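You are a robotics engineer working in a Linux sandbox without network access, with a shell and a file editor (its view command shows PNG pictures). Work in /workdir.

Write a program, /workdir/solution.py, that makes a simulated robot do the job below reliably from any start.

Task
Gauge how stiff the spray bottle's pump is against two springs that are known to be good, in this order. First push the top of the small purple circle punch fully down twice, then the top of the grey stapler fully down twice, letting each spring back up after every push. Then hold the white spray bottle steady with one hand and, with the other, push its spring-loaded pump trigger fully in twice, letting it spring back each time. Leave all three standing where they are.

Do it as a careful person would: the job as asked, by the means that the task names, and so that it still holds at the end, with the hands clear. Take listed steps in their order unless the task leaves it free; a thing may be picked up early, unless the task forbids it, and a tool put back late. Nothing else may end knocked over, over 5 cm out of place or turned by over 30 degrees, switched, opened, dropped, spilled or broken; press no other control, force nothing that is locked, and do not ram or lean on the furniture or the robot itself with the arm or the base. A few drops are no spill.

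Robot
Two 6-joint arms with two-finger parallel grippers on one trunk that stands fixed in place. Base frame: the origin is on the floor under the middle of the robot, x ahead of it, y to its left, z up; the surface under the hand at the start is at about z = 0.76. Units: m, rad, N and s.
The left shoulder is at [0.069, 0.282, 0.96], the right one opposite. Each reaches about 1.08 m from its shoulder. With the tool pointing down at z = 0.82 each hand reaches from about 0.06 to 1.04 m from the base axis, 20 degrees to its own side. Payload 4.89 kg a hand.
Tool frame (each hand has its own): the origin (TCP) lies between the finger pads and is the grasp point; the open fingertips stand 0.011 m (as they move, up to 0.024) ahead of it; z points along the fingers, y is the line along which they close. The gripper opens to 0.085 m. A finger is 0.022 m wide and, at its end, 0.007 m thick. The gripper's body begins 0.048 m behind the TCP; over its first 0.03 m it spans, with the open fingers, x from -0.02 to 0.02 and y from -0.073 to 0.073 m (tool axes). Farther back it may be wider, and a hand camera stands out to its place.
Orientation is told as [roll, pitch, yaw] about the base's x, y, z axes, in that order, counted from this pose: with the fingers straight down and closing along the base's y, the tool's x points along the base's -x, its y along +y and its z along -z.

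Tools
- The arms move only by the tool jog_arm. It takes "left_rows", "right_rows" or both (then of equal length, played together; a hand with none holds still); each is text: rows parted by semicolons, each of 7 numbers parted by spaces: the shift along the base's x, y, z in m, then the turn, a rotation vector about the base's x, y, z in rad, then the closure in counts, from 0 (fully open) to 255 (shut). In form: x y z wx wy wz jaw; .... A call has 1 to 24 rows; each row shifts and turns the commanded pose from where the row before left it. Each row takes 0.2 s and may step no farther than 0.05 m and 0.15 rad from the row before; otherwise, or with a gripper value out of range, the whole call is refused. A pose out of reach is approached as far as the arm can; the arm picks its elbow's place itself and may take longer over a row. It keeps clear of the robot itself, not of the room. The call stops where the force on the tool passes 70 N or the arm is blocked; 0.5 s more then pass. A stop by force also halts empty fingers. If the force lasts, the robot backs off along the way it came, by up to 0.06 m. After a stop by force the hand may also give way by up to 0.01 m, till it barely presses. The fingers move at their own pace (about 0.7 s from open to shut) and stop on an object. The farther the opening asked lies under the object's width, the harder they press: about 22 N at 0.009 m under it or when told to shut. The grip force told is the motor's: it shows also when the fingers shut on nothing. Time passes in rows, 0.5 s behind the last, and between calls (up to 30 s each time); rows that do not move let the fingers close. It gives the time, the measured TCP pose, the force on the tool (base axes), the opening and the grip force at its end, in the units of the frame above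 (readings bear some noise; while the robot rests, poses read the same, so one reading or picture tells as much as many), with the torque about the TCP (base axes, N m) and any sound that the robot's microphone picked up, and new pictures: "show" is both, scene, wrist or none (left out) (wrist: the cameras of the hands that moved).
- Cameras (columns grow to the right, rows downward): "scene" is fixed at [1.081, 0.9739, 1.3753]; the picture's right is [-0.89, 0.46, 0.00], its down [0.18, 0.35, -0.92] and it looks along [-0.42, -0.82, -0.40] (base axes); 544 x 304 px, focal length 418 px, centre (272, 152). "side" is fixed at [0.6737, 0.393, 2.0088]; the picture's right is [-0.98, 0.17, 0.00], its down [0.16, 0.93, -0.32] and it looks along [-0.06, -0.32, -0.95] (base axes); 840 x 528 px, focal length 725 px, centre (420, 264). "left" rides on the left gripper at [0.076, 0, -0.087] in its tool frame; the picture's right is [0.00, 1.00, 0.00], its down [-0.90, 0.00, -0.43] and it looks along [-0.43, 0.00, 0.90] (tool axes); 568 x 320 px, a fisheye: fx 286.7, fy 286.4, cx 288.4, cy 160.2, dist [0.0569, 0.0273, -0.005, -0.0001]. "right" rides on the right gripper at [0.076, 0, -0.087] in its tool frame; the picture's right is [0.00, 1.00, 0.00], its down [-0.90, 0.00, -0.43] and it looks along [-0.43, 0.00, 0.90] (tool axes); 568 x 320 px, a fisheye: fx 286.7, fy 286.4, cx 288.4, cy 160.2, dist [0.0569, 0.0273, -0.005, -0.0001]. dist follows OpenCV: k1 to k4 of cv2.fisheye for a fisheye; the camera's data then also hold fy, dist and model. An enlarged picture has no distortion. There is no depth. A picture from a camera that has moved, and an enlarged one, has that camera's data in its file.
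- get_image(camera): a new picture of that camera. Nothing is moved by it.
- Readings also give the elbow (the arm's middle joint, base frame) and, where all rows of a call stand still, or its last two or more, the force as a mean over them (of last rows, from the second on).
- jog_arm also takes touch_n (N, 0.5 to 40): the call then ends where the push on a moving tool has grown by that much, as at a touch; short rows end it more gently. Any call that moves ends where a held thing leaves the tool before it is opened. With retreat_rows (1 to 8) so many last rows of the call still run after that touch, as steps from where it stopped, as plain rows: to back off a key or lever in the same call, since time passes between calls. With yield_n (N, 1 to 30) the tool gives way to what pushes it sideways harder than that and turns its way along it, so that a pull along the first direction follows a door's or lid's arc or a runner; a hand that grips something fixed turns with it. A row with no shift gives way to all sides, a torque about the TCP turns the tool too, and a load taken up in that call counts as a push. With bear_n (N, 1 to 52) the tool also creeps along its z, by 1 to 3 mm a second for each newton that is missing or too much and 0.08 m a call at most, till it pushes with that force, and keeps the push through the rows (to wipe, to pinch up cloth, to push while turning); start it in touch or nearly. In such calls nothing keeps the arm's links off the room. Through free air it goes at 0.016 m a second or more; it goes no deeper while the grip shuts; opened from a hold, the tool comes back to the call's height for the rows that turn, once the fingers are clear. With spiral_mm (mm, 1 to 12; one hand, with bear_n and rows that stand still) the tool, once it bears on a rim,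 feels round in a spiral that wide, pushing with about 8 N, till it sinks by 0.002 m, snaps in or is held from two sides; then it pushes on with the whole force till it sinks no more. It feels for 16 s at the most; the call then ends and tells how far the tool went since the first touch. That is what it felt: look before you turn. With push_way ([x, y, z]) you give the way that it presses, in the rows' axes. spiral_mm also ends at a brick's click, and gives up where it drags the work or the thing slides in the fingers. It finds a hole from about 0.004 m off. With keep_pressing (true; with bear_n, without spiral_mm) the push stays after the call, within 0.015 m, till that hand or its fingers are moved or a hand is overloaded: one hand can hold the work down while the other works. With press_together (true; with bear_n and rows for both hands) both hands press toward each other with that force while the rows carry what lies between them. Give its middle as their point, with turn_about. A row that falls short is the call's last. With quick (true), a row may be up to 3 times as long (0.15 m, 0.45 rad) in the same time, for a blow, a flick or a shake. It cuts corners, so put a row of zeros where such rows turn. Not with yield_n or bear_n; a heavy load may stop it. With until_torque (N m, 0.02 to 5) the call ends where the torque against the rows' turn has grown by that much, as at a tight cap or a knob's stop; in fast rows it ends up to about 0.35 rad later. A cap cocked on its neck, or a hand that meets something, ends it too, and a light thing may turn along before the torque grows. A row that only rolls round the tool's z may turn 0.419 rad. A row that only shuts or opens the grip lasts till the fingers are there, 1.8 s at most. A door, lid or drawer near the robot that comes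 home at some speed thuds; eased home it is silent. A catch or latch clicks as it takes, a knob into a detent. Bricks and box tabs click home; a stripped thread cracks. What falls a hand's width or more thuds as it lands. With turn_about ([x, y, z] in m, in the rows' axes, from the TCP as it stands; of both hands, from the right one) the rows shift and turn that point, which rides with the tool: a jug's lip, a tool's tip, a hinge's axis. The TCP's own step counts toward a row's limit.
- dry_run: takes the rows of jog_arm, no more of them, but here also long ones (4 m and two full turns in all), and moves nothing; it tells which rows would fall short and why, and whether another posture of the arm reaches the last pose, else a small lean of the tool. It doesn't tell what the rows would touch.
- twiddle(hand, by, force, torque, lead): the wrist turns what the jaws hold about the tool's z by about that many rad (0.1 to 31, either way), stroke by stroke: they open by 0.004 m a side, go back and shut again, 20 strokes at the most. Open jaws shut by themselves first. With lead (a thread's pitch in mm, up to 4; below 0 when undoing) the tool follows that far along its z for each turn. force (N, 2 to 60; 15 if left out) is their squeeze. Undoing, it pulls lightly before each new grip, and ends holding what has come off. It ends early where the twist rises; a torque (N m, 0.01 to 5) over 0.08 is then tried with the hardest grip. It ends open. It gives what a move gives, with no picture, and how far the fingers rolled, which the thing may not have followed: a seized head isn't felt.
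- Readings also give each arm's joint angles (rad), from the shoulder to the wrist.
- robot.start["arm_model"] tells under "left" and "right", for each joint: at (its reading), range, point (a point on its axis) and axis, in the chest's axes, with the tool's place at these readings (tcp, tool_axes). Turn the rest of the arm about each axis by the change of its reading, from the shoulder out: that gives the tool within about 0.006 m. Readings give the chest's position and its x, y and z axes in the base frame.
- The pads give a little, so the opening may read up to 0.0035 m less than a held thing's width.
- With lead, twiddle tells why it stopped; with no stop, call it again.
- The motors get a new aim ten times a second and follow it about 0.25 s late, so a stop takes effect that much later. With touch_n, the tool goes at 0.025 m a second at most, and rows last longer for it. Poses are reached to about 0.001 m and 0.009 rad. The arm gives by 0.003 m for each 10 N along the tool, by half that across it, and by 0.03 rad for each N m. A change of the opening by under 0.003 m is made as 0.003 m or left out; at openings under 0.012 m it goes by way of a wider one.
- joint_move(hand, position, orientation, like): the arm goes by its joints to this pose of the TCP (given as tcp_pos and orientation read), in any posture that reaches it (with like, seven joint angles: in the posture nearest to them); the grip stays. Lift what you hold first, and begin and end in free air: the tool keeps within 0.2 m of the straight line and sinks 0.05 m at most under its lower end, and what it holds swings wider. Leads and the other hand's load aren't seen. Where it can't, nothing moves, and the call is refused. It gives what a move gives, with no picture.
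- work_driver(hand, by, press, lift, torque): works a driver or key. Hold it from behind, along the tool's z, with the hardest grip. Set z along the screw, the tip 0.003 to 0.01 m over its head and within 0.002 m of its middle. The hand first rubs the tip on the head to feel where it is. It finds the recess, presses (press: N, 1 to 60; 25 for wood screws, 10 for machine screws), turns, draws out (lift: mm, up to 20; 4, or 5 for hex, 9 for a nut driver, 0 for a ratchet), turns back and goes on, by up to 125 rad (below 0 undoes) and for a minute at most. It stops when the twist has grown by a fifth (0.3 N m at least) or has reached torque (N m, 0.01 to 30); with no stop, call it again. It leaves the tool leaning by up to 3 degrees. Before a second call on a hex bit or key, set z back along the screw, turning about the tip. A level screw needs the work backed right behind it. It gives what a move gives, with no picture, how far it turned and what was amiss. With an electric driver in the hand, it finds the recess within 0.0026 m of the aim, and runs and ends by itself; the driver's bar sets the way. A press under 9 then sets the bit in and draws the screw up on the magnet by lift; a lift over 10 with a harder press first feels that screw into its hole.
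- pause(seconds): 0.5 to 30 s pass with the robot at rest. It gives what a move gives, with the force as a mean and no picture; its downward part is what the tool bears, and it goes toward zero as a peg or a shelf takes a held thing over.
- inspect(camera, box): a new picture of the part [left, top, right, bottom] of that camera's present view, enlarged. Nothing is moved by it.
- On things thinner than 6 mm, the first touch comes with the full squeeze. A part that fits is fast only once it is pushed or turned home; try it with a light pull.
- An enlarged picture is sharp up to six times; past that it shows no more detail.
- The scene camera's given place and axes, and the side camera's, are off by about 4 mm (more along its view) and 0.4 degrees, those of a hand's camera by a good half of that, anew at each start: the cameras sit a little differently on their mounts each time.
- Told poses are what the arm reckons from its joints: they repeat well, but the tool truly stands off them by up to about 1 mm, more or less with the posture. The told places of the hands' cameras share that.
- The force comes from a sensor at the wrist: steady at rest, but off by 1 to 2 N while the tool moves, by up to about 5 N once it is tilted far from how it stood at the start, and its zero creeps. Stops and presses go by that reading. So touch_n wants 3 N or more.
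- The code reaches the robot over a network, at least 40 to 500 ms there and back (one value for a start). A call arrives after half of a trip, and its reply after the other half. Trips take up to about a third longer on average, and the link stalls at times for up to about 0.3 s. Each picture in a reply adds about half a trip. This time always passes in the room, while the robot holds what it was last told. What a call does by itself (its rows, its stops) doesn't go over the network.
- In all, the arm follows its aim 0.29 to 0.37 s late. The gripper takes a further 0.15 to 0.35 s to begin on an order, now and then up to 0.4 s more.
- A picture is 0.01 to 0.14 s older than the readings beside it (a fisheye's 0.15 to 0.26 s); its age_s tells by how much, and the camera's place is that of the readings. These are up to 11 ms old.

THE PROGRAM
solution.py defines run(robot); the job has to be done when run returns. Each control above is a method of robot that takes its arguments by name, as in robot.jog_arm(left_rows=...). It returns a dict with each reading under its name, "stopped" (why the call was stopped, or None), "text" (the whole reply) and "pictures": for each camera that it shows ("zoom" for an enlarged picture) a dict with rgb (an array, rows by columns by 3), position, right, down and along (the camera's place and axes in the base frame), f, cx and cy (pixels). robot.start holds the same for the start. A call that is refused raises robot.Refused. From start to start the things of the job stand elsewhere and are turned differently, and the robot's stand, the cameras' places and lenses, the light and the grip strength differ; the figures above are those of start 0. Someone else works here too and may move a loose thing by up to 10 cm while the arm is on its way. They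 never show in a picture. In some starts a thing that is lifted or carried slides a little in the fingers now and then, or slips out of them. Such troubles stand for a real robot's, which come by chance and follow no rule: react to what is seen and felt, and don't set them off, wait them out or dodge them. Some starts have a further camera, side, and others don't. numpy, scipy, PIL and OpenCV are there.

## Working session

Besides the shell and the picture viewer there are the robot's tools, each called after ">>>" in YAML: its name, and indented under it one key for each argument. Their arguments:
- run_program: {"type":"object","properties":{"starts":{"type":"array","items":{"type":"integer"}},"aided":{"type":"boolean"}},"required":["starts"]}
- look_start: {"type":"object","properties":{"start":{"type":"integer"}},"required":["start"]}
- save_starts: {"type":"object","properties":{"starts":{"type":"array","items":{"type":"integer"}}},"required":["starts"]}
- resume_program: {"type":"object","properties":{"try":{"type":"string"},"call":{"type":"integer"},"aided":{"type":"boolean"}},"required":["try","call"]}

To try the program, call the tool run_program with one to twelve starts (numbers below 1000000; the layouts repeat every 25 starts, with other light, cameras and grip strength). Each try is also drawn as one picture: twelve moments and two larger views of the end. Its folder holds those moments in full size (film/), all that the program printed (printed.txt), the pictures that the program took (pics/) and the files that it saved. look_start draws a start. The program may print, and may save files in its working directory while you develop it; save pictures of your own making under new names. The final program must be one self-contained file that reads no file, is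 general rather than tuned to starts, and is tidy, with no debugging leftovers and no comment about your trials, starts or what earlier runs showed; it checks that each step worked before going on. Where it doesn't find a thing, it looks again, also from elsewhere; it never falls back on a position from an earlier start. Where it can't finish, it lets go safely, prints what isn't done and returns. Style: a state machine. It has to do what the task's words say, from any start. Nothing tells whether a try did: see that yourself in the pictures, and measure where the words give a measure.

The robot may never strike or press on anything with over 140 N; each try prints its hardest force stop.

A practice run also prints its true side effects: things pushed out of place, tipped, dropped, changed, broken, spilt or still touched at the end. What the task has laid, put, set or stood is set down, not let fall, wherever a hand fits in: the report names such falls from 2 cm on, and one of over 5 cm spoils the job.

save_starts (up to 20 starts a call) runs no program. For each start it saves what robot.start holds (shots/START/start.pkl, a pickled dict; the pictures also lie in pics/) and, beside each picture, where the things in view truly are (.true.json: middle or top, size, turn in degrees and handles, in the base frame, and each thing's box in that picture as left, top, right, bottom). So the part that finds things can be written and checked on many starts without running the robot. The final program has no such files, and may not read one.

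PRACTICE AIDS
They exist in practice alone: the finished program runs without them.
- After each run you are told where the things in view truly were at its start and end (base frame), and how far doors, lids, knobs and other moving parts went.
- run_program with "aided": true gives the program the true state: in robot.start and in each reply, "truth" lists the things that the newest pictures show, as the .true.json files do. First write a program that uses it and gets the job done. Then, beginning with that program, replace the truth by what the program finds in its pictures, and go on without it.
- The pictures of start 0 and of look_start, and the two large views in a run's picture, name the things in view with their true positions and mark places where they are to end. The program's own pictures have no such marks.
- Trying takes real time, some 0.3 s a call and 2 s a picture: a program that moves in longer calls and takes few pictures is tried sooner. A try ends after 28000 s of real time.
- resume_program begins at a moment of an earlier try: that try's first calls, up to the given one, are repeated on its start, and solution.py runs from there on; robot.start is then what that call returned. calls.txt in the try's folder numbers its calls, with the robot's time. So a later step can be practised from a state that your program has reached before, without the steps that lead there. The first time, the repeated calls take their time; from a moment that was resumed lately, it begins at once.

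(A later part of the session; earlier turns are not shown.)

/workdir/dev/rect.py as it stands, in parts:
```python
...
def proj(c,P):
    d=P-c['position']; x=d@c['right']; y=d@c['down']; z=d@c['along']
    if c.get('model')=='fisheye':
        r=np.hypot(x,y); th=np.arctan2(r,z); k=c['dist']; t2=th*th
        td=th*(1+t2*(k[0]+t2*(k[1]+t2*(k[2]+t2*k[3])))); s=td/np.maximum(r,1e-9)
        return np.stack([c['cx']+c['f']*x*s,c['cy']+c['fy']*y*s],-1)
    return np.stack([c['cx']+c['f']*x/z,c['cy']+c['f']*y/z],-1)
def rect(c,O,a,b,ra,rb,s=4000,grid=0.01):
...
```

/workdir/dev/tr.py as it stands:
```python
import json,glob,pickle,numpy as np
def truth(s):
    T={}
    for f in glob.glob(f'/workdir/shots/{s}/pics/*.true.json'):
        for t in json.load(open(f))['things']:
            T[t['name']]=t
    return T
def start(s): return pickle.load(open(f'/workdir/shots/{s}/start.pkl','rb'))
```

View /workdir/dev/v.png

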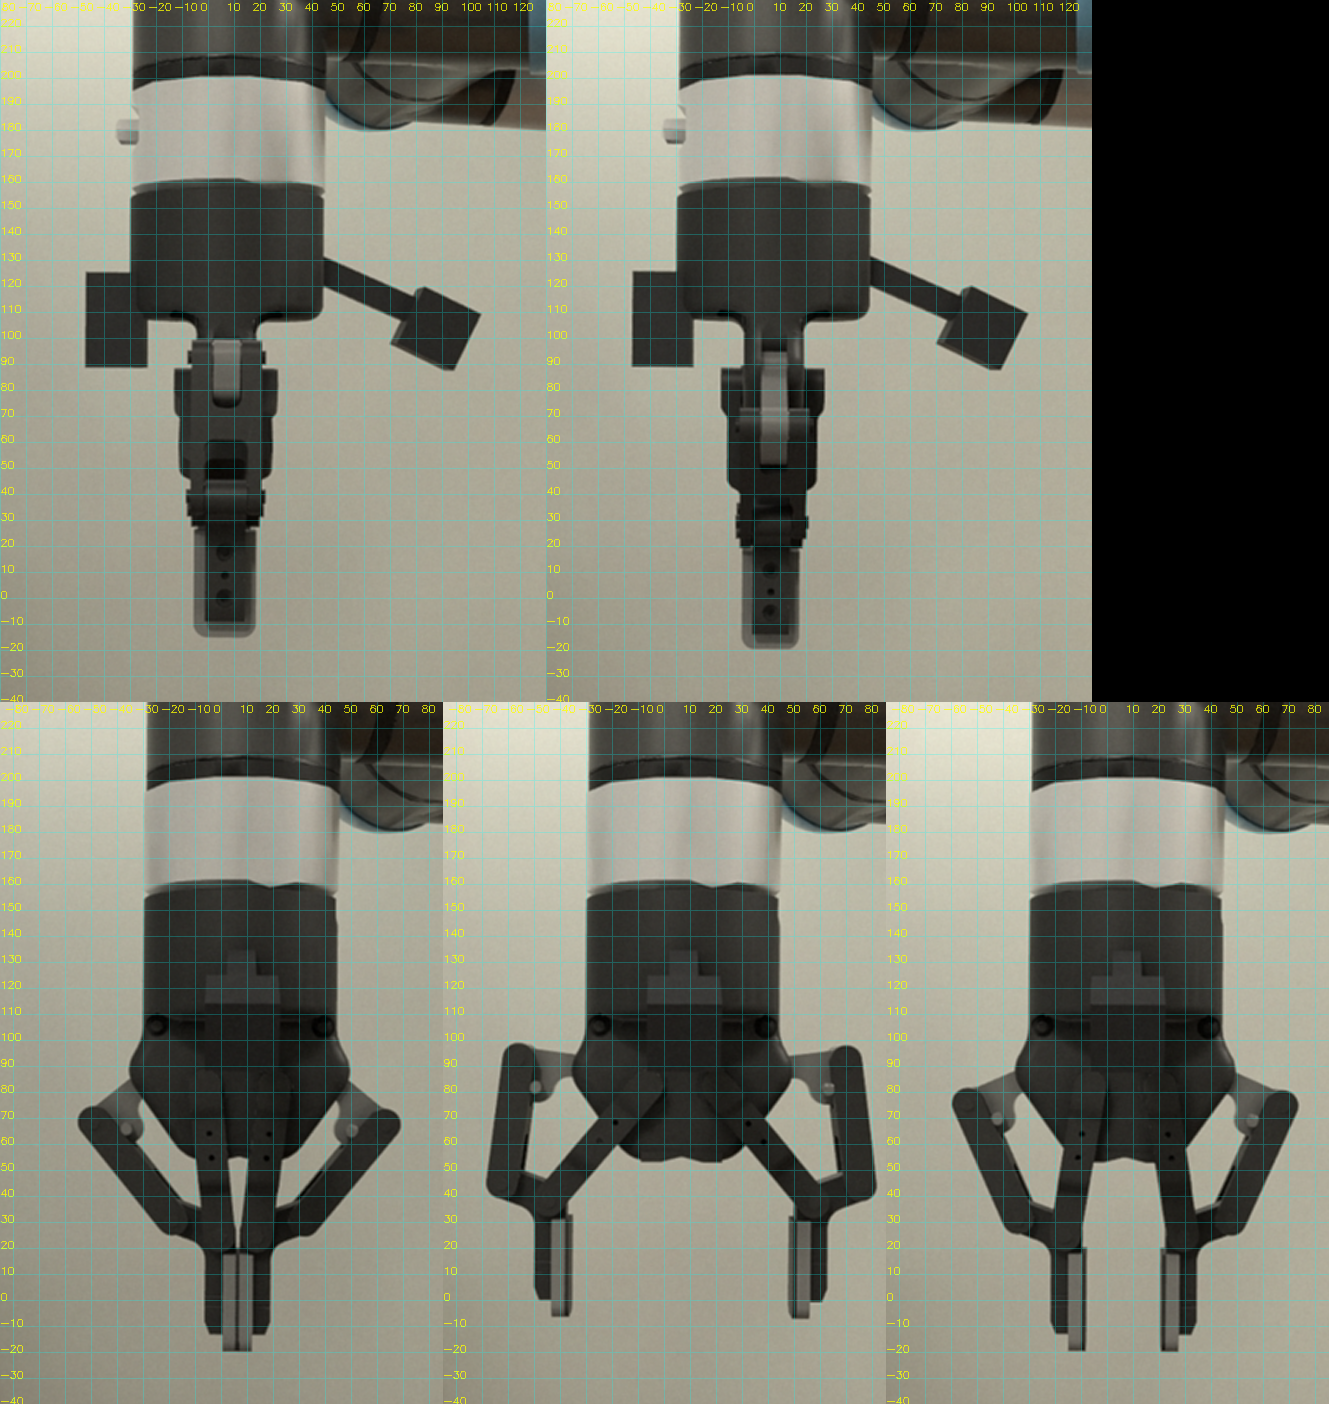

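```bash
cd /workdir/dev; cat > p1_geom.py <<'E'
"""Gauge a spray bottle's pump against a circle punch and a stapler.

The three things are found by fitting shape models to the camera pictures. Hand poses and
paths come from a kinematic model of both arms. Each push goes in small steps until the
spring's end stop is felt. The class Job holds the state machine.

Units are m, rad and N; poses are 4 x 4 matrices in the robot's base frame.
"""
from dataclasses import dataclass
from itertools import product

import cv2
import numpy as np
from scipy import ndimage
from scipy.sparse.csgraph import dijkstra
from scipy.spatial import ConvexHull
from scipy.spatial.distance import cdist
from scipy.spatial.transform import Rotation

TABLE_Z = 0.76
CLUTTER_Z = TABLE_Z + 0.10      # the low things on the table all stay under this height
HANDS = ("left", "right")
OTHER = {"left": "right", "right": "left"}
X, Y, Z = np.eye(3)
OPEN, SHUT = 0.085, 0.0         # gripper openings


class Trouble(Exception):
    """A step did not work."""


# ---------------------------------------------------------------------------- geometry

def make_pose(position, axes=np.eye(3)):
    pose = np.eye(4)
    pose[:3, :3], pose[:3, 3] = axes, position
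    return pose


def shifted(pose, shift):
    return make_pose(pose[:3, 3] + shift, pose[:3, :3])


def transform(pose, points):
    return points @ pose[:3, :3].T + pose[:3, 3]


def table_pose(place):
    """Pose of a thing that stands on the table at (x, y, yaw)."""
    return make_pose([place[0], place[1], TABLE_Z], Rotation.from_rotvec(place[2] * Z).as_matrix())


def tool_axes(heading, pitch, roll=0.0):
    """Axes of a tool that points along heading, pitch below level, and is rolled (degrees)."""
    turn = Rotation.from_euler("ZYZ", [heading, pitch - 90, roll], degrees=True)
    return turn.as_matrix() @ np.diag([-1.0, 1.0, -1.0])


def step_between(start, end):
    """Shift and rotation vector that lead from one pose to another."""
    turn = Rotation.from_matrix(end[:3, :3] @ start[:3, :3].T).as_rotvec()
    return np.r_[end[:3, 3] - start[:3, 3], turn]


def place_change(old, new):
    """Distance and angle between two places (x, y, yaw)."""
    return np.hypot(*(new[:2] - old[:2])), abs((new[2] - old[2] + np.pi) % (2 * np.pi) - np.pi)


def dot(a, b):
    return np.sum(a * b, axis=-1)


E
cat > p2_things.py <<'E'
# ---------------------------------------------------------------------------- the things

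class Part:
    """A convex piece of a thing, with its colour (None if mixed). Corners are given in mm."""

    def __init__(self, name, colour, corners):
        self.name, self.colour = name, colour
        self.corners = np.array(corners, float) / 1000
        self.planes = np.unique(ConvexHull(self.corners).equations.round(5), axis=0)

    def distance(self, points):
        """Distance of points from the part; it errs on the short side near edges."""
        return (points @ self.planes[:, :3].T + self.planes[:, 3]).max(axis=-1)

    def ray_depth(self, origin, rays):
        """How far each ray goes before it enters the part (inf if it misses)."""
        slope = rays @ self.planes[:, :3].T
        slope[slope == 0] = 1e-12
        depth = -(self.planes[:, :3] @ origin + self.planes[:, 3]) / slope
        enter = np.where(slope < 0, depth, -np.inf).max(axis=1)
        leave = np.where(slope > 0, depth, np.inf).min(axis=1)
        return np.where((enter < leave) & (enter > 0), enter, np.inf)


def prism(half_width, outline):
    """Corners of a side outline [(x, z), ...] drawn out along y."""
    return [(x, y, z) for x, z in outline for y in (-half_width, half_width)]


def rings(*sections, x=0.0):
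    """Corners of level ellipses [(z, half length, half width), ...] stacked over (x, 0)."""
    return [(x + a * np.cos(t), b * np.sin(t), z)
            for z, a, b in sections for t in np.arange(16) * np.pi / 8]


@dataclass
class Thing:
    """Shape and spring of a thing. Its x points to the lever's free end or along the nozzle."""
    name: str
    parts: list
    colours: dict           # weight of each colour in the fit
    key: tuple              # a colour and a point that shows it from above
    push_point: np.ndarray
    push_way: np.ndarray
    stroke: float           # rough travel of the push point

    @property
    def corners(self):
        return np.vstack([part.corners for part in self.parts])


PUNCH = Thing(
    name="circle punch",
    parts=[
        Part("base", None, prism(27, [(-49, 0), (49, 0), (49, 28), (-49, 28)])),
        Part("lever", "purple", prism(25, [(-46, 31), (63, 44), (63, 50), (-46, 37)])),
        Part("disc", "pale", [(x, y, z + 0.12 * (x - 34)) for x, y, z in
                              rings((44, 12.5, 12.5), (46.8, 12.5, 12.5), x=34)]),
    ],
    colours={"purple": 0.6, "pale": 0.4},
    key=("purple", np.array([0.0, 0.0, 0.042])),
    push_point=np.array([0.034, 0.0, 0.0465]), push_way=-Z, stroke=0.010)

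STAPLER = Thing(
    name="stapler",
    parts=[
        Part("base", None, prism(19, [(-75, 0), (75, 0), (75, 9), (-75, 9)])),
        Part("hinge", None, prism(14, [(-68, 9), (-40, 9), (-40, 28), (-68, 28)])),
        Part("arm", "pale", prism(16.5, [(-68, 25), (62, 40), (62, 52), (-66, 37)])
             + prism(10, [(-72, 30), (67, 46), (60, 57), (30, 56), (-20, 50), (-66, 41)])),
    ],
    colours={"pale": 1.0},
    key=("pale", np.array([0.0, 0.0, 0.050])),
    push_point=np.array([0.043, 0.0, 0.0565]), push_way=-Z, stroke=0.014)

BOTTLE = Thing(
    name="spray bottle",
    parts=[
        Part("body", None, rings((0, 53.5, 29), (92, 53.5, 29))),
        Part("shoulder", "pale", rings((92, 53.5, 29), (112, 51, 28), (178, 14.5, 14))),
        Part("neck", "pale", rings((178, 13.5, 13.5), (207, 13.5, 13.5))),
        Part("collar", "green", rings((207, 16.5, 16.5), (227.5, 16.5, 16.5))),
        Part("stem", "green", rings((227.5, 11, 11), (239, 11, 11))),
        Part("head", "pale", prism(12, [(-35, 257), (-27, 268), (44, 269), (44, 249), (10, 239),
                                        (-37, 238)])),
        Part("beak", "pale", prism(12, [(-40, 230), (-35, 226), (-17, 238), (-35, 257)])),
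        Part("nozzle", "green", prism(8, [(44.5, 252), (58, 252), (58, 268), (44.5, 268)])),
        Part("trigger", "green", prism(7, [(32, 246), (41, 248), (47.5, 220), (40, 220)])),
        Part("trigger", "green", prism(7, [(40, 220), (47.5, 220), (45, 200), (38, 200)])),
    ],
    colours={"green": 0.55, "pale": 0.45},
    key=("green", np.array([0.051, 0.0, 0.266])),
    push_point=np.array([0.047, 0.0, 0.214]), push_way=-X, stroke=0.0115)

THINGS = (PUNCH, STAPLER, BOTTLE)


E
sed -i 's/^@dataclass$/@dataclass(eq=False)/' p2_things.py
cat > p3_arm.py <<'E'
# ---------------------------------------------------------------------------- the arms

FINGERTIP = 0.024               # how far the shut fingertips stand ahead of the TCP


def hand_balls(opening):
    """Balls (x, y, z, radius) in the tool frame that cover a hand; the fingers come first."""
    gap = 500 * opening
    back = 13 * (opening / OPEN) ** 3
    balls = []
    for side in (-1, 1):
        balls += [(x, side * (gap + out), z - back, radius) for x in (-5, 5)
                  for out, z, radius in ((1, 18, 6.5), (6, 9, 7.5), (6, -1, 7.5), (6, -11, 7.5))]
        balls += [(0, side * y, z, radius) for y, z, radius in (
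            (gap + 8, -25 - back, 15), (gap + 22, -30 - back, 15), (20 + gap / 4, -48, 20),
            (37 + 0.6 * gap, -47 - 1.3 * back, 17), (54 + gap / 5, -65 - 1.5 * back, 17),
            (24, -82, 26))]
    balls += [(0, 0, -68, 22), (81, 0, -100, 24), (55, 0, -116, 12), (-41, 0, -103, 27),
              (0, 0, -122, 44), (0, 0, -155, 43), (0, 0, -190, 44)]
    return np.array(balls) / 1000


class Arm:
    """Kinematics of one arm, elbow up, on stacks of joint vectors or poses."""

    UPPER_ARM = slice(0, 10)    # index ranges in the result of balls()
    FOREARM = slice(10, 22)
    HAND = slice(32, None)
    FINGERS = slice(32, 61)

    def __init__(self, hand, start):
        model = start["arm_model"][hand]
        point, axis = np.array(model["point"]), np.array(model["axis"])
        in_plane = point - np.outer(point @ axis[1], axis[1])
        self.side = 1 if hand == "left" else -1
        self.base = point[0] + start["chest position"]
        self.upper = np.linalg.norm(in_plane[3] - in_plane[1])
        self.fore = np.linalg.norm(in_plane[4] - in_plane[3])
        self.offset = abs((point[5] - point[0]) @ axis[1])
        self.wrist = abs((point[6] - point[5]) @ axis[5])
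        self.tool = abs((model["tcp"] - point[5]) @ axis[6])
        limits = np.delete(np.array(model["range"]), 2, axis=0) + [0.06, -0.06]
        limits[2, 0] = 0.15                         # not quite stretched
        limits[4] = 0.28, np.pi - 0.28              # clear of the wrist's singular poses
        self.low, self.high = limits.T

    def allows(self, joints):
        return np.all((joints >= self.low) & (joints <= self.high), axis=-1)

    def chain(self, joints):
        """Elbow, the three wrist points, the inward hinge direction and the tool poses."""
        q = np.atleast_2d(joints).T[:, :, None]
        heading, lean = -self.side * q[0], q[1] + q[2] - q[3]
        swing, roll = self.side * (q[4] - np.pi / 2), -self.side * q[5]
        out = X * np.cos(heading) + Y * np.sin(heading)
        across = Y * np.cos(heading) - X * np.sin(heading)
        link = out * np.cos(lean) - Z * np.sin(lean)
        down = -Z * np.cos(lean) - out * np.sin(lean)
        elbow = self.base + self.upper * (out * np.sin(q[1]) + Z * np.cos(q[1]))
        wrist1 = elbow + self.fore * (out * np.sin(q[1] + q[2]) + Z * np.cos(q[1] + q[2]))
        wrist2 = wrist1 - self.side * self.offset * across
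        wrist3 = wrist2 + self.wrist * link
        level = across * np.cos(swing) - down * np.sin(swing)
        poses = np.tile(np.eye(4), (len(elbow), 1, 1))
        poses[:, :3, 0] = level * np.sin(roll) - link * np.cos(roll)
        poses[:, :3, 1] = level * np.cos(roll) + link * np.sin(roll)
        poses[:, :3, 2] = down * np.cos(swing) + across * np.sin(swing)
        poses[:, :3, 3] = wrist3 + self.tool * poses[:, :3, 2]
        return elbow, wrist1, wrist2, wrist3, -self.side * across, poses

    def forward(self, joints):
        return self.chain(joints)[-1]

    def inverse(self, poses):
        """Joint vectors for tool poses; a pose out of reach gives a stretched elbow."""
        tool_x, tool_z = poses[..., :3, 0], poses[..., :3, 2]
        centre = poses[..., :3, 3] - self.tool * tool_z - self.base
        sidestep = np.arcsin(np.minimum(self.offset / np.hypot(centre[..., 0], centre[..., 1]), 1))
        heading = (np.arctan2(centre[..., 1], centre[..., 0]) + self.side * sidestep)[..., None]
        out = X * np.cos(heading) + Y * np.sin(heading)
        across = Y * np.cos(heading) - X * np.sin(heading)
        swing = np.arcsin(np.clip(dot(tool_z, across), -1, 1))
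        lean = np.arctan2(-dot(tool_z, out), -tool_z[..., 2])
        link = out * np.cos(lean)[..., None] - Z * np.sin(lean)[..., None]
        wrist = centre - self.wrist * link
        far, high = dot(wrist, out), wrist[..., 2]
        cosine = (far**2 + high**2 - self.upper**2 - self.fore**2) / (2 * self.upper * self.fore)
        elbow = np.arccos(np.clip(cosine, -1, 1))
        shoulder = np.arctan2(far, high) - np.arctan2(self.fore * np.sin(elbow),
                                                      self.upper + self.fore * np.cos(elbow))
        roll = np.arctan2(dot(tool_x, np.cross(link, tool_z)), -dot(tool_x, link))
        return np.stack([-self.side * heading[..., 0], shoulder, elbow, shoulder + elbow - lean,
                         np.pi / 2 + self.side * swing, -self.side * roll], axis=-1)

    def balls(self, joints, opening):
        """Balls that cover the arm: their centres for each joint vector, and their radii."""
        elbow, wrist1, wrist2, wrist3, inward, poses = self.chain(joints)
        link, tool_z = (wrist3 - wrist2) / self.wrist, poses[:, :3, 2]
        limbs = [(self.base + 0 * inward, self.base + 0.14 * inward, 2, 0.075),
                 (self.base + 0.138 * inward, elbow + 0.138 * inward, 8, 0.064),
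                 (elbow + 0.15 * inward, elbow, 3, 0.066),
                 (elbow + 0.007 * inward, wrist1 + 0.007 * inward, 9, 0.05),
                 (wrist1 - 0.02 * inward, wrist2, 4, 0.048),
                 (wrist2 - 0.02 * link, wrist3, 4, 0.048),
                 (wrist3 - 0.02 * tool_z, wrist3 + 0.02 * tool_z, 2, 0.048)]
        hand = hand_balls(opening)
        centres = [np.linspace(a, b, count, axis=1) for a, b, count, _ in limbs]
        centres.append(hand[:, :3] @ poses[:, :3, :3].transpose(0, 2, 1) + poses[:, None, :3, 3])
        radii = [np.full(count, radius) for _, _, count, radius in limbs] + [hand[:, 3]]
        return np.concatenate(centres, axis=1), np.concatenate(radii)


def ball_gaps(centres, radii, other_centres, other_radii):
    """Least gap between each of several sets of balls and one other set."""
    gaps = (cdist(centres.reshape(-1, 3), other_centres) - other_radii).min(axis=1)
    return (gaps.reshape(centres.shape[:2]) - radii).min(axis=1)


def clearance(arm, joints, opening, bottle, other=None, low=False, spare=None):
    """Least gap of an arm to the table's things, the bottle, the trunk, itself and other balls.

    With low, the fingers may go down to the table; spare names a part of the bottle to ignore.
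    """
    centres, radii = arm.balls(joints, opening)
    floor = np.full(len(radii), CLUTTER_Z)
    floor[Arm.UPPER_ARM] = -np.inf
    if low:
        floor[Arm.FINGERS] = TABLE_Z
    gaps = np.minimum(centres[..., 2] - floor, np.hypot(centres[..., 0], centres[..., 1]) - 0.07)
    local = transform(np.linalg.inv(table_pose(bottle)), centres)
    near = (np.hypot(local[..., 0], local[..., 1]) < 0.2) & (local[..., 2] < 0.4)
    for part in BOTTLE.parts:
        if part.name != spare:
            gaps[near] = np.minimum(gaps[near], part.distance(local[near]))
    gaps = (gaps - radii).min(axis=1)
    for limb in (Arm.UPPER_ARM, Arm.FOREARM):
        apart = np.linalg.norm(centres[:, Arm.HAND, None] - centres[:, None, limb], axis=-1)
        gaps = np.minimum(gaps, (apart - radii[Arm.HAND, None] - radii[limb]).min(axis=(1, 2)))
    return gaps if other is None else np.minimum(gaps, ball_gaps(centres, radii, *other))


def joint_line(arm, start, end, shift=0.035, turn=0.11):
    """Joint vectors along a straight line, spaced by at most this shift and turn of the tool."""
    poses = arm.forward(np.linspace(start, end, 11))
    steps = np.array([step_between(a, b) for a, b in zip(poses, poses[1:])])
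    count = 10 * max(np.linalg.norm(steps[:, :3], axis=1).max() / shift,
                     np.linalg.norm(steps[:, 3:], axis=1).max() / turn)
    return np.linspace(start, end, int(count) + 2)


def plan_path(arm, start, goal, gap_at, rng):
    """Corner points of a short joint path that keeps clear, from a lazily checked road map."""
    ends = np.array([start, goal])
    end_gaps, end_points = gap_at(ends), arm.forward(ends)[:, :3, 3]

    def is_clear(joints):
        away = cdist(arm.forward(joints)[:, :3, 3], end_points)
        wanted = np.minimum((end_gaps - 0.003 + 0.1 * away).min(axis=1), 0.04)
        return gap_at(joints) > wanted

    if is_clear(joint_line(arm, start, goal, 0.015, 0.06)).all():
        return [goal]
    for spread in (0.15, 0.3, 0.5):
        blend = np.clip(rng.uniform(-0.4, 1.4, (250, 1)), 0, 1)
        nodes = start + blend * (goal - start) + rng.normal(0, spread, (250, 6))
        nodes[:, 1] -= spread * 0.8                 # favour a raised arm
        nodes = nodes[arm.allows(nodes)]
        nodes = np.vstack([ends, nodes[is_clear(nodes)]])
        lengths = cdist(nodes, nodes, w=[1, 1, 0.5, 0.2, 0.2, 0.05]) + 0.05
        checked = set()
        for _ in range(250):
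            _, before = dijkstra(lengths, indices=0, return_predecessors=True)
            if before[1] < 0:
                break
            route = [1]
            while route[0] != 0:
                route.insert(0, before[route[0]])
            for a, b in zip(route, route[1:]):
                if (a, b) not in checked:
                    if not is_clear(joint_line(arm, nodes[a], nodes[b], 0.015, 0.06)).all():
                        lengths[a, b] = lengths[b, a] = 0
                        break
                    checked.add((a, b))
            else:
                return list(nodes[route[1:]])
    raise Trouble("no clear path for the arm")


E
cat > t_kin.py <<'E'
exec(open('p1_geom.py').read()+open('p2_things.py').read()+open('p3_arm.py').read())
from tr import *
from rect import proj,L
S=start(5)
arms={h:Arm(h,S) for h in HANDS}
print(vars(arms['left']))
def P(r,h): return make_pose(r[h+'_tcp_pos'],Rotation.from_euler('xyz',r[h+'_orientation']).as_matrix()@np.diag([-1.,1,-1]))
for f in ['003_start5/bot_45','003_start5/punch_side','005_start10/scene']:
    r=pickle.load(open('../runs/'+f+'.pkl','rb'))['read']
    for h in HANDS:
        q=np.delete(r[h+'_joint angles'],2)
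        print(np.round(arms[h].inverse(P(r,h))-q,3),np.round(step_between(arms[h].forward(q)[0],P(r,h)),4))
ims=[]
def over(c,r,k):
    im=cv2.resize(c['rgb'],None,fx=k,fy=k)
    for h in HANDS:
        C,R=arms[h].balls(arms[h].inverse(P(r,h)),r[h+'_grip_width'])
        for cc,rr in zip(C[0],R):
            d=(cc-c['position'])@c['along']
            if d>0.1: cv2.circle(im,tuple(np.round(proj(c,cc)*k).astype(int)),int(rr*c['f']/d*k),(255,255,0),1)
    return cv2.resize(im,(760,int(760*im.shape[0]/im.shape[1])),interpolation=cv2.INTER_AREA)
d=pickle.load(open('../runs/005_start10/handw.pkl','rb'))
a=np.vstack([over(d['pictures']['right'],d['read'],2),over(start(0)['pictures']['scene'],start(0),2)])
b=np.vstack([over(start(13)['pictures']['scene'],start(13),2),over(start(17)['pictures']['scene'],start(17),2)])
n=min(len(a),len(b)); cv2.imwrite('v.png',np.hstack([a[:n],b[:n]])[:,:,::-1])
E
python3 t_kin.py
```

```text
{'side': 1, 'base': array([0.06, 0.42, 0.96]), 'upper': np.float64(0.425024898070931), 'fore': np.float64(0.39205489292455203), 'offset': np.float64(0.13396519999999998), 'wrist': np.float64(0.10003596000000005), 'tool': np.float64(0.24204738000000003), 'low': array([-2.90706, -1.59806,  0.15   , -1.09192,  0.28   , -2.99433]), 'high': array([2.90706   , 1.89477   , 2.80234   , 4.70475   , 2.86159265,
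       2.99433   ])}
[ 0.001 -0.001  0.001  0.    -0.     0.001] [-0.0004 -0.0007 -0.     -0.0002 -0.      0.    ]
[-0.    -0.     0.     0.001 -0.001 -0.001] [ 0.0001 -0.0001  0.0001  0.0001 -0.0001  0.0006]
[ 0.    -0.     0.    -0.002  0.001 -0.001] [-0.0005  0.0002 -0.0001  0.001   0.0013 -0.0014]
[-0.001  0.001 -0.001 -0.    -0.    -0.001] [ 0.0003 -0.0002  0.0001  0.0002 -0.     -0.    ]
[ 0.001 -0.001  0.     0.001 -0.     0.002] [-0.0002 -0.0004  0.0005 -0.0005 -0.0016  0.001 ]
[-0.     0.    -0.    -0.    -0.001  0.   ] [ 0.0001  0.0001  0.0002  0.0009 -0.     -0.0006]
```

View /workdir/dev/v.png

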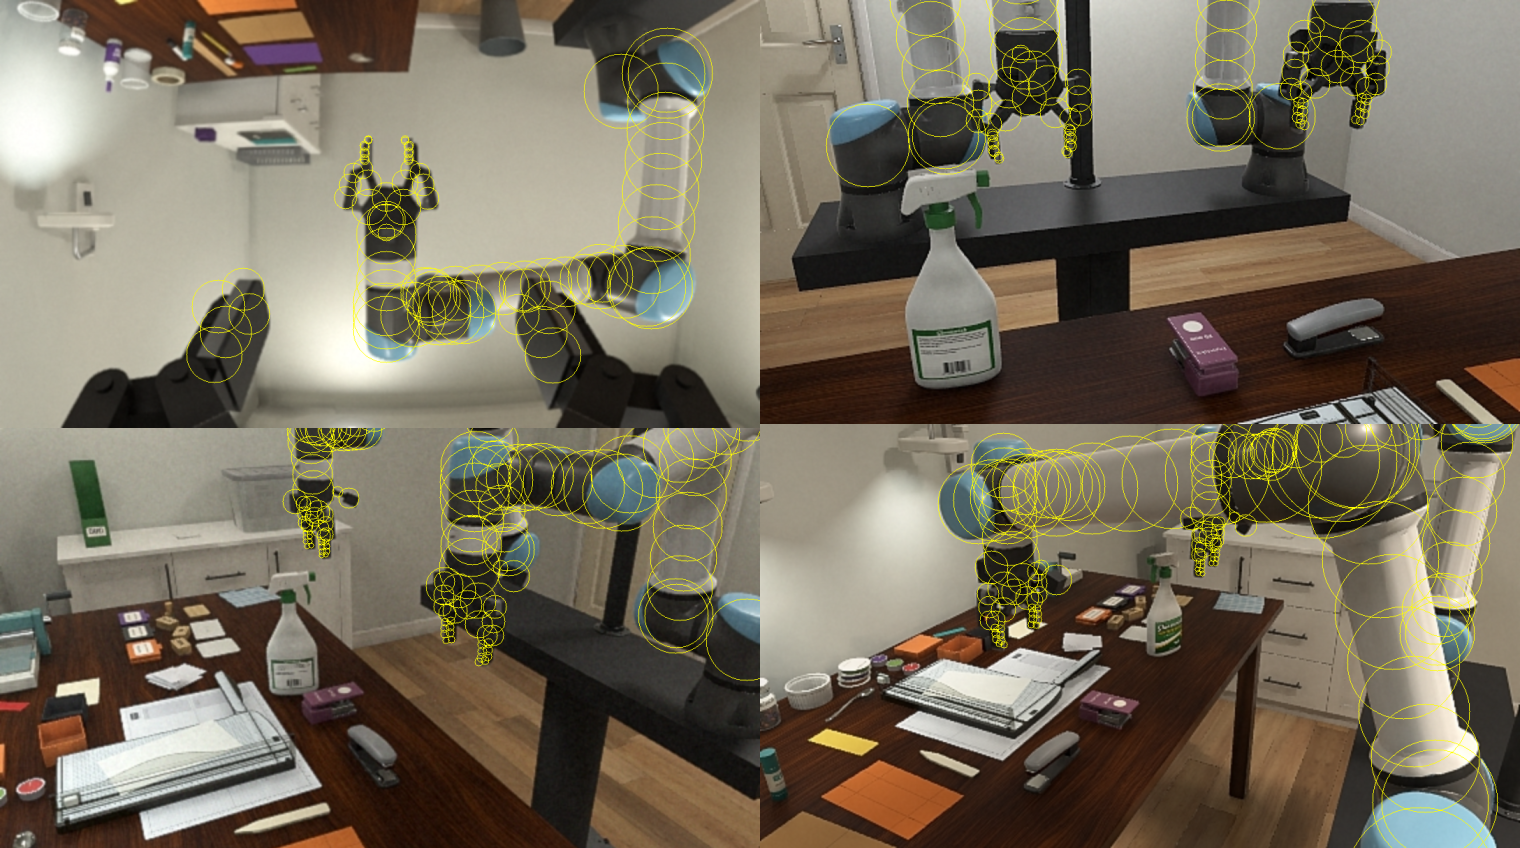

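```bash
cd /workdir/dev; python3 - <<'E'
s=open('p3_arm.py').read()
s=s.replace('''    gaps = np.minimum(centres[..., 2] - floor, np.hypot(centres[..., 0], centres[..., 1]) - 0.07)
''','''    floor = floor + 0.7 * np.maximum(centres[..., 0] - 0.95, 0)     # taller things at the back
    gaps = np.minimum(centres[..., 2] - floor, np.hypot(centres[..., 0], centres[..., 1]) - 0.07)
''')
open('p3_arm.py','w').write(s)
E
cat > p4_plan.py <<'E'
# ---------------------------------------------------------------------------- hand poses

ROLLS = (-165, -135, -90, -45, 0, 45, 90, 135, 165)
TRIGGER_SWING = Part("swing", None, prism(7, [(21, 198), (47, 198), (47, 248), (29, 248)]))


@dataclass(eq=False)
class Stance:
    """How a hand meets a thing: tool poses in the thing's frame, in the order of approach."""
    hand: str
    poses: np.ndarray
    cost: float
    opening: float = SHUT
    width: float = 0.0      # of the part that a holding hand grips
    joints: np.ndarray = None


def touching_pose(thing, axes):
    """Tool pose in a thing's frame where the shut fingers just touch its push point."""
    corners = np.array([(x, side * y, z) for x in (-0.011, 0.011) for side in (-1, 1)
                        for y, z in ((0.006, FINGERTIP), (0.012, 0.015), (0.012, 0.0))]) @ axes.T
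    lead = corners @ thing.push_way
    spot = np.average(corners, axis=0, weights=np.exp(lead / 0.005))
    spot += thing.push_way * (lead.max() - spot @ thing.push_way)
    return make_pose(thing.push_point - spot, axes)


def top_stances(hand, thing):
    """Ways to push a lever from above; poses: high, hovering, ready, pushed."""
    leans = [(0, 0)] + list(product(range(0, 360, 45), (12, 24, 36)))
    for (heading, lean), roll in product(leans, range(0, 360, 45)):
        touch = touching_pose(thing, tool_axes(heading, 90 - lean, roll))
        shifts = (0.24 * Z, 0.07 * Z, 0.008 * Z, -thing.stroke * Z)
        yield Stance(hand, np.array([shifted(touch, s) for s in shifts]), (lean / 20) ** 2)


def trigger_stances(hand):
    """Ways to push the trigger, from the front or the side; poses: away, ready, pushed."""
    for aside, pitch, roll in product(np.arange(-105, 106, 7.5), (18, 24, 32, 42, 54), ROLLS):
        axes = tool_axes(180 + aside, pitch, roll)
        touch = touching_pose(BOTTLE, axes)
        shifts = (0.02 * X - 0.07 * axes[:, 2], 0.012 * X, -(BOTTLE.stroke + 0.003) * X)
        cost = (aside / 70) ** 2 + ((pitch - 24) / 40) ** 2 + 0.3 * (roll % 90 == 45)
        yield Stance(hand, np.array([shifted(touch, s) for s in shifts]), cost)


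def hold_stances(hand):
    """Ways to hold the bottle, by the head's flat sides or by the neck; poses: away, holding."""
    grips = [(tool_axes(0, pitch, roll), [-0.010, 0, 0.258], OPEN, 0.024, ((pitch - 75) / 70) ** 2)
             for pitch, roll in product((18, 24, 32, 45, 60, 75, 90, 100), (0, 180))]
    for heading, pitch, short in product(np.arange(-67.5, 68, 7.5), (18, 24), (0.0, 0.007)):
        for roll in (0, -171, 171):
            axes = tool_axes(heading, pitch, roll)
            cost = 1.2 + (heading / 70) ** 2 + 30 * short + 0.5 * (roll != 0)
            grips.append((axes, 0.194 * Z - short * axes[:, 2], 0.068, 0.027, cost))
    for axes, point, opening, width, cost in grips:
        grip = make_pose(point, axes)
        fingers = hand_balls(width)
        if (TRIGGER_SWING.distance(transform(grip, fingers[:, :3])) - fingers[:, 3]).min() > 0.002:
            poses = np.array([shifted(grip, -0.10 * axes[:, 2]), grip])
            yield Stance(hand, poses, cost, opening, width)


def tightness(gaps, roomy):
    """Cost of small gaps: none from roomy on, endless where it is too tight."""
    return np.where(gaps > 0.15 * roomy, 3 * np.maximum(1 - gaps / roomy, 0) ** 2, np.inf)


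def workable(arm, stances, place, bottle, roomy, low=False, spare=None):
    """Those stances that the arm can take at this place, rated and sorted, best first."""
    stances = list(stances)
    joints = arm.inverse(table_pose(place) @ np.array([stance.poses for stance in stances]))
    found = []
    for stance, q in zip(stances, joints):
        if not arm.allows(q).all() or np.abs(np.diff(q, axis=0)).max() > 1.2:
            continue
        way_in = np.vstack([q[:-1], (q[0] + q[1]) / 2])
        gap = min(clearance(arm, way_in, stance.opening, bottle, low=low).min() + 0.004,
                  clearance(arm, q[-1], stance.opening, bottle, low=low, spare=spare)[0])
        stretch = max(0.6 - q[:, 2].min(), 0) / 0.45
        swing = max(np.abs(q[:, 4] - np.pi / 2).max() - 0.9, 0) / 0.5
        stance.cost += tightness(gap, roomy) + stretch**2 + swing**2 + 0.03 * q[-1, 5] ** 2
        stance.joints = q
        if np.isfinite(stance.cost):
            found.append(stance)
    return sorted(found, key=lambda stance: stance.cost)


def plan_top_push(arms, thing, place, bottle):
    """The best stance of either hand for pushing a lever down."""
    stances = [stance for hand in HANDS for stance in
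               workable(arms[hand], top_stances(hand, thing), place, bottle, 0.035, low=True)]
    if not stances:
        raise Trouble(f"no hand can get at the {thing.name}")
    return min(stances, key=lambda stance: stance.cost + 0.3 * (stance.hand == "right"))


def plan_pumping(arms, place):
    """The best stances for holding the bottle and for pushing its trigger, or None."""
    best_cost, best = np.inf, None
    for hand in HANDS:
        pusher = OTHER[hand]
        holds = workable(arms[hand], hold_stances(hand), place, place, 0.015)
        pushes = workable(arms[pusher], trigger_stances(pusher), place, place, 0.012,
                          spare="trigger")[:250]
        if not pushes:
            continue
        push_balls = arms[pusher].balls(np.vstack([push.joints for push in pushes]), SHUT)
        push_costs = np.array([push.cost for push in pushes])
        for hold in holds:
            if hold.cost + push_costs[0] >= best_cost:
                break
            centres, radii = arms[hand].balls(hold.joints[-1], hold.width)
            gaps = ball_gaps(*push_balls, centres[0], radii).reshape(len(pushes), -1).min(axis=1)
            costs = hold.cost + push_costs + tightness(gaps, 0.03)
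            if costs.min() < best_cost:
                best_cost, best = costs.min(), (hold, pushes[costs.argmin()])
    return best


E
cat > t_plan.py <<'E'
exec(''.join(open(f).read() for f in ['p1_geom.py','p2_things.py','p3_arm.py','p4_plan.py']))
from tr import *
import time,sys
arms={h:Arm(h,start(5)) for h in HANDS}
def places(T):
    b=T['spray bottle']; y=np.radians(b['yaw']+180)
    out={BOTTLE:np.array([b['centre'][0]-0.002*np.cos(y),b['centre'][1]-0.002*np.sin(y),y])}
    s=T['stapler arm']['pivot']; out[STAPLER]=np.array([s[0],s[1]+0.059,np.pi/2])
    s=T['punch lever']['pivot']; out[PUNCH]=np.array([s[0]-0.039,s[1],np.pi])
    return out
def desc(st):
    z=st.poses[-1][:3,2]; return '%s w%.0f hd%4.0f pit%3.0f q6%5.2f q3%5.2f q5%5.2f c%.2f'%(st.hand[0],st.width*1000,np.degrees(np.arctan2(z[1],z[0])),np.degrees(-np.arcsin(z[2])),st.joints[-1,5],st.joints[-1,2],st.joints[-1,4],st.cost)
if __name__=='__main__':
  for s in range(25):
    P=places(truth(s)); t=time.time()
    a=plan_top_push(arms,PUNCH,P[PUNCH],P[BOTTLE]); b=plan_top_push(arms,STAPLER,P[STAPLER],P[BOTTLE]); t1=time.time()
    r=plan_pumping(arms,P[BOTTLE])
    print(s,desc(a)[:1],desc(a)[12:18],desc(a)[-5:],desc(b)[:1],desc(b)[-5:],'| H',r and desc(r[0]),'| P',r and desc(r[1]),'%.1f %.1f'%(t1-t,time.time()-t1))
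E
python3 t_plan.py
```

```text
0 l pit 90 c0.00 l c0.00 | H r w24 hd   0 pit 90 q6 0.54 q3 1.10 q5 1.57 c0.05 | P l w0 hd 180 pit 18 q6 0.10 q3 1.63 q5 1.85 c0.02 0.5 1.9
1 l pit 90 c0.00 l c0.00 | H r w24 hd   0 pit 75 q6 0.88 q3 1.78 q5 1.37 c0.02 | P l w0 hd 180 pit 18 q6-0.03 q3 2.04 q5 1.48 c0.02 0.5 2.0
2 l pit 90 c0.00 l c0.00 | H r w24 hd   0 pit 75 q6-0.56 q3 1.92 q5 1.43 c0.01 | P l w0 hd-120 pit 24 q6-0.83 q3 0.63 q5 0.54 c1.02 0.4 0.9
3 l pit 90 c0.00 l c0.00 | H r w24 hd   0 pit 75 q6-1.37 q3 1.61 q5 1.31 c0.06 | P l w0 hd-158 pit 24 q6-0.61 q3 1.29 q5 0.66 c0.19 0.4 1.2
4 l pit 90 c0.00 l c0.00 | H r w24 hd   0 pit 75 q6-0.63 q3 1.49 q5 1.73 c0.01 | P l w0 hd 105 pit 18 q6-0.02 q3 0.41 q5 1.51 c1.46 0.4 1.1
5 l pit 90 c0.00 l c0.00 | H r w24 hd   0 pit 75 q6 1.42 q3 1.73 q5 1.31 c0.06 | P l w0 hd-173 pit 24 q6-0.47 q3 1.66 q5 0.78 c0.05 0.5 1.7
6 l pit 90 c0.00 l c0.00 | H r w24 hd   0 pit 75 q6 1.56 q3 1.74 q5 1.31 c0.07 | P l w0 hd-158 pit 18 q6-0.33 q3 1.36 q5 0.79 c0.13 0.5 1.4
7 l pit 90 c0.00 l c0.00 | H r w24 hd   0 pit 75 q6 1.29 q3 1.17 q5 1.32 c0.05 | P l w0 hd 180 pit 24 q6-0.52 q3 1.29 q5 0.73 c0.04 0.4 1.4
8 l pit 90 c0.00 l c0.00 | H r w24 hd   0 pit 75 q6 0.20 q3 1.73 q5 1.52 c0.00 | P l w0 hd 150 pit 18 q6-0.05 q3 1.33 q5 1.41 c0.21 0.5 1.6
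9 l pit 90 c0.00 l c0.00 | H r w24 hd   0 pit 75 q6 1.51 q3 1.57 q5 1.31 c0.07 | P l w0 hd-158 pit 18 q6-0.35 q3 0.82 q5 0.76 c0.13 0.5 1.2
10 l pit 90 c0.36 l c0.00 | H r w24 hd   0 pit 75 q6-1.38 q3 1.64 q5 1.31 c0.06 | P l w0 hd-158 pit 24 q6-0.49 q3 1.91 q5 0.75 c0.15 0.5 1.4
11 l pit 90 c0.00 l c0.00 | H r w24 hd   0 pit 75 q6-1.19 q3 1.79 q5 1.33 c0.04 | P l w0 hd-150 pit 24 q6-0.61 q3 1.54 q5 0.66 c0.28 0.6 1.3
12 l pit 90 c0.00 l c0.00 | H l w24 hd 180 pit 80 q6 1.25 q3 0.83 q5 1.74 c0.21 | P r w0 hd 158 pit 18 q6 0.01 q3 2.51 q5 1.59 c0.13 0.5 1.6
13 l pit 90 c0.00 l c0.00 | H r w24 hd   0 pit 75 q6 1.44 q3 1.98 q5 1.31 c0.06 | P l w0 hd-173 pit 24 q6-0.52 q3 1.66 q5 0.73 c0.06 0.5 1.9
14 l pit 78 c0.52 l c0.00 | H l w24 hd   0 pit 75 q6-0.74 q3 1.08 q5 1.39 c0.02 | P r w0 hd 180 pit 18 q6 0.30 q3 0.88 q5 0.55 c0.10 0.5 0.8
15 l pit 90 c0.00 l c0.00 | H r w24 hd   0 pit 75 q6-1.34 q3 2.00 q5 1.32 c0.05 | P l w0 hd-142 pit 24 q6-0.57 q3 0.61 q5 0.69 c0.35 0.4 1.3
16 l pit 90 c0.00 l c0.00 | H l w24 hd   0 pit 75 q6-0.65 q3 1.27 q5 1.41 c0.01 | P r w0 hd 180 pit 18 q6 0.22 q3 1.58 q5 0.61 c0.04 0.5 1.2
17 l pit 90 c0.00 l c0.00 | H r w24 hd   0 pit 75 q6-1.45 q3 1.63 q5 1.31 c0.06 | P l w0 hd-158 pit 24 q6-0.60 q3 0.90 q5 0.67 c0.17 0.5 1.2
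18 l pit 90 c0.00 l c0.00 | H r w24 hd   0 pit 75 q6 0.46 q3 1.54 q5 1.45 c0.01 | P l w0 hd 180 pit 18 q6 0.05 q3 1.27 q5 1.73 c0.02 0.5 1.8
19 l pit 90 c0.00 l c0.00 | H r w24 hd   0 pit 75 q6-0.71 q3 1.84 q5 1.40 c0.02 | P l w0 hd-105 pit 18 q6-0.32 q3 0.49 q5 0.81 c1.52 0.5 0.8
20 l pit 90 c0.00 l c0.00 | H r w24 hd   0 pit 75 q6-1.42 q3 1.75 q5 1.31 c0.06 | P l w0 hd-158 pit 24 q6-0.59 q3 1.25 q5 0.68 c0.17 0.5 1.4
21 l pit 78 c0.53 l c0.00 | H r w24 hd   0 pit 75 q6-0.87 q3 1.76 q5 1.37 c0.02 | P l w0 hd 165 pit 18 q6 0.79 q3 1.18 q5 0.57 c0.13 0.5 1.3
22 r pit 66 c2.10 l c0.00 | H r w24 hd   0 pit 75 q6-0.91 q3 1.79 q5 1.36 c0.02 | P l w0 hd 158 pit 18 q6 0.23 q3 1.60 q5 0.61 c0.15 0.6 1.6
23 l pit 90 c0.00 l c0.00 | H r w24 hd   0 pit 90 q6 0.57 q3 1.19 q5 1.57 c0.06 | P l w0 hd 180 pit 18 q6 0.03 q3 1.14 q5 1.65 c0.02 0.4 1.6
24 l pit 90 c0.00 l c0.00 | H l w24 hd   0 pit 75 q6 1.36 q3 1.16 q5 1.31 c0.06 | P r w0 hd 172 pit 24 q6-0.36 q3 2.51 q5 0.90 c0.05 0.5 1.7
```

```bash
cd /workdir/dev; cat > t_map.py <<'E'
from t_plan import *
for x,y in [(0.5,0.0),(0.5,-0.25),(0.5,-0.5),(0.62,0.05),(0.65,-0.15),(0.65,-0.3),(0.65,-0.43),(0.61,-0.53),(0.76,-0.05),(0.76,-0.2),(0.76,-0.32),(0.76,-0.42),(0.7,-0.58)]:
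    row=''
    for d in range(0,360,20):
        r=plan_pumping(arms,np.array([x,y,np.radians(d)]))
        row+=' ---- ' if r is None else ' %s%s%3.1f'%(r[0].hand[0],'h' if r[0].width<0.025 else 'N',min(r[0].cost+r[1].cost,9.9))
    print((x,y),row,flush=True)
E
OMP_NUM_THREADS=1 timeout 560 python3 t_map.py
```

```text
(0.5, 0.0)  rh0.3 rh0.1 rh0.0 rh0.1 rh0.2 rh0.2 rh0.1 rh0.1 rh0.0 rh0.1 lh0.0 lh0.1 lh0.1 lh0.2 lh0.2 lh0.1 lh0.0 lh0.1
(0.5, -0.25)  lh0.7 rh0.5 rh0.3 rh0.3 rh0.2 rh0.1 rh0.1 rh0.0 rh0.1 lh0.2 lh0.5 lh0.5 lh0.2 lh0.1 lh0.0 lh0.0 lh0.0 lh0.2
(0.5, -0.5)  rh2.2 rh0.9 rh0.4 rh0.2 rh0.1 rh0.0 rh0.0 rh0.2 rh0.6 rh1.3 rh3.0 ----  ----  lh2.6 lh2.5 lh2.5 ----  ---- 
(0.62, 0.05)  rh0.8 rh0.3 rh0.1 rh0.0 rh0.2 rh0.3 rh0.1 rh0.1 rh0.1 lh0.0 lh0.0 lh0.1 lh0.1 lh0.2 lh0.2 lh0.1 lh0.1 lh0.4
(0.65, -0.15)  lh0.9 rh0.8 rh0.4 rh0.3 rh0.3 rh0.1 rh0.1 rh0.0 rh0.0 rh0.0 lh0.2 lh0.6 lh0.3 lh0.2 lh0.1 lh0.0 lh0.1 lh0.4
(0.65, -0.3)  rh1.7 rh0.9 rh0.5 rh0.4 rh0.2 rh0.1 rh0.0 rh0.0 rh0.0 rh0.2 rh0.6 rh1.3 rh2.4 lh0.5 lh0.4 lh0.4 lh0.6 lh0.9
(0.65, -0.43)  rh4.8 rh1.7 rh0.7 rh0.3 rh0.1 rh0.1 rh0.0 rh0.0 rh0.1 rh0.4 rh1.0 rh1.7 rh3.3 lh3.3 lh2.5 lh2.6 lh2.8 ---- 
(0.61, -0.53)  ----  ----  rh1.8 rh0.7 rh0.2 rh0.0 rh0.0 rh0.1 rh0.3 rh0.8 rh2.1 ----  ----  ----  ----  ----  ----  ---- 
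(0.76, -0.05)  lh1.9 rh1.2 rh0.7 rh0.4 rh0.4 rh0.2 rh0.2 rh0.2 rh0.2 rh0.2 rh0.2 rh0.4 rh0.6 lh0.4 lh0.3 lh0.3 lh0.6 lh1.1
(0.76, -0.2)  lh2.0 rh1.1 rh0.6 rh0.5 rh0.2 rh0.1 rh0.1 rh0.1 rh0.1 rh0.1 rh0.1 rh0.3 rh0.6 rh1.3 lh0.5 lh0.6 lh0.9 lh1.3
(0.76, -0.32)  lh5.4 rh1.9 rh0.8 rh0.4 rh0.2 rh0.1 rh0.0 rh0.0 rh0.1 rh0.1 rh0.3 rh0.7 rh1.7 lh3.7 lh2.6 lh2.7 lh3.1 lh3.7
(0.76, -0.42)  ----  ----  rh2.8 rh1.0 rh0.3 rh0.1 rh0.0 rh0.0 rh0.1 rh0.4 rh1.0 rh3.1 ----  ----  ----  ----  ----  ---- 
(0.7, -0.58)  ----  ----  ----  ----  ----  ----  ----  ----  ----  ----  ----  ----  ----  ----  ----  ----  ----  ---- 
```

```bash
cd /workdir/dev; cat > t_n.py <<'E'
from t_plan import *
place=np.array([0.5,-0.5,np.radians(320)])
H=[h for h in hold_stances('left') if h.width>0.025]; print(len(H))
for h in H:
    q=arms['left'].inverse(table_pose(place)@h.poses); h.joints=q
    if arms['left'].allows(q).all():
        c,r=arms['left'].balls(q[-1],h.opening)
        print(desc(h),np.round(clearance(arms['left'],q,h.opening,place),4), np.round((c[0,:,2]-r)[10:].min(),3),(c[0,:,2]-r)[10:].argmin()+10)
E
python3 t_n.py | head -30
```

```text
8
l w27 hd -15 pit 24 q6-2.97 q3 0.81 q5 1.61 c1.75 [-0.0105 -0.0054] 0.895 26
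l w27 hd  -7 pit 24 q6-2.90 q3 0.76 q5 1.76 c1.71 [-0.0299 -0.007 ] 0.895 26
l w27 hd   0 pit 18 q6 0.12 q3 0.71 q5 1.93 c1.41 [-0.0522 -0.021 ] 0.87 26
l w27 hd   0 pit 18 q6-2.86 q3 0.71 q5 1.93 c1.91 [-0.0522 -0.021 ] 0.87 26
l w27 hd   0 pit 24 q6 0.16 q3 0.73 q5 1.91 c1.41 [-0.0495 -0.0196] 0.899 26
l w27 hd  15 pit 24 q6-2.97 q3 0.41 q5 2.20 c1.75 [-0.0801 -0.0394] 0.901 26
```

```bash
cd /workdir/dev; python3 -c "
from tr import *
from rect import *
ims=[]
for s,a in [(13,(0,1,0)),(16,(0,1,0)),(3,(1,0,0)),(8,(1,0,0)),(23,(1,0,0))]:
    ims.append(rect(start(s)['pictures']['scene'],[0,0,0],a,[0,0,1],(-.15,.15),(0.7,1.4),s=900,grid=0.05))
cv2.imwrite('v.png',np.hstack(ims)[:,:,::-1])
"
```

```text
(no output)
```

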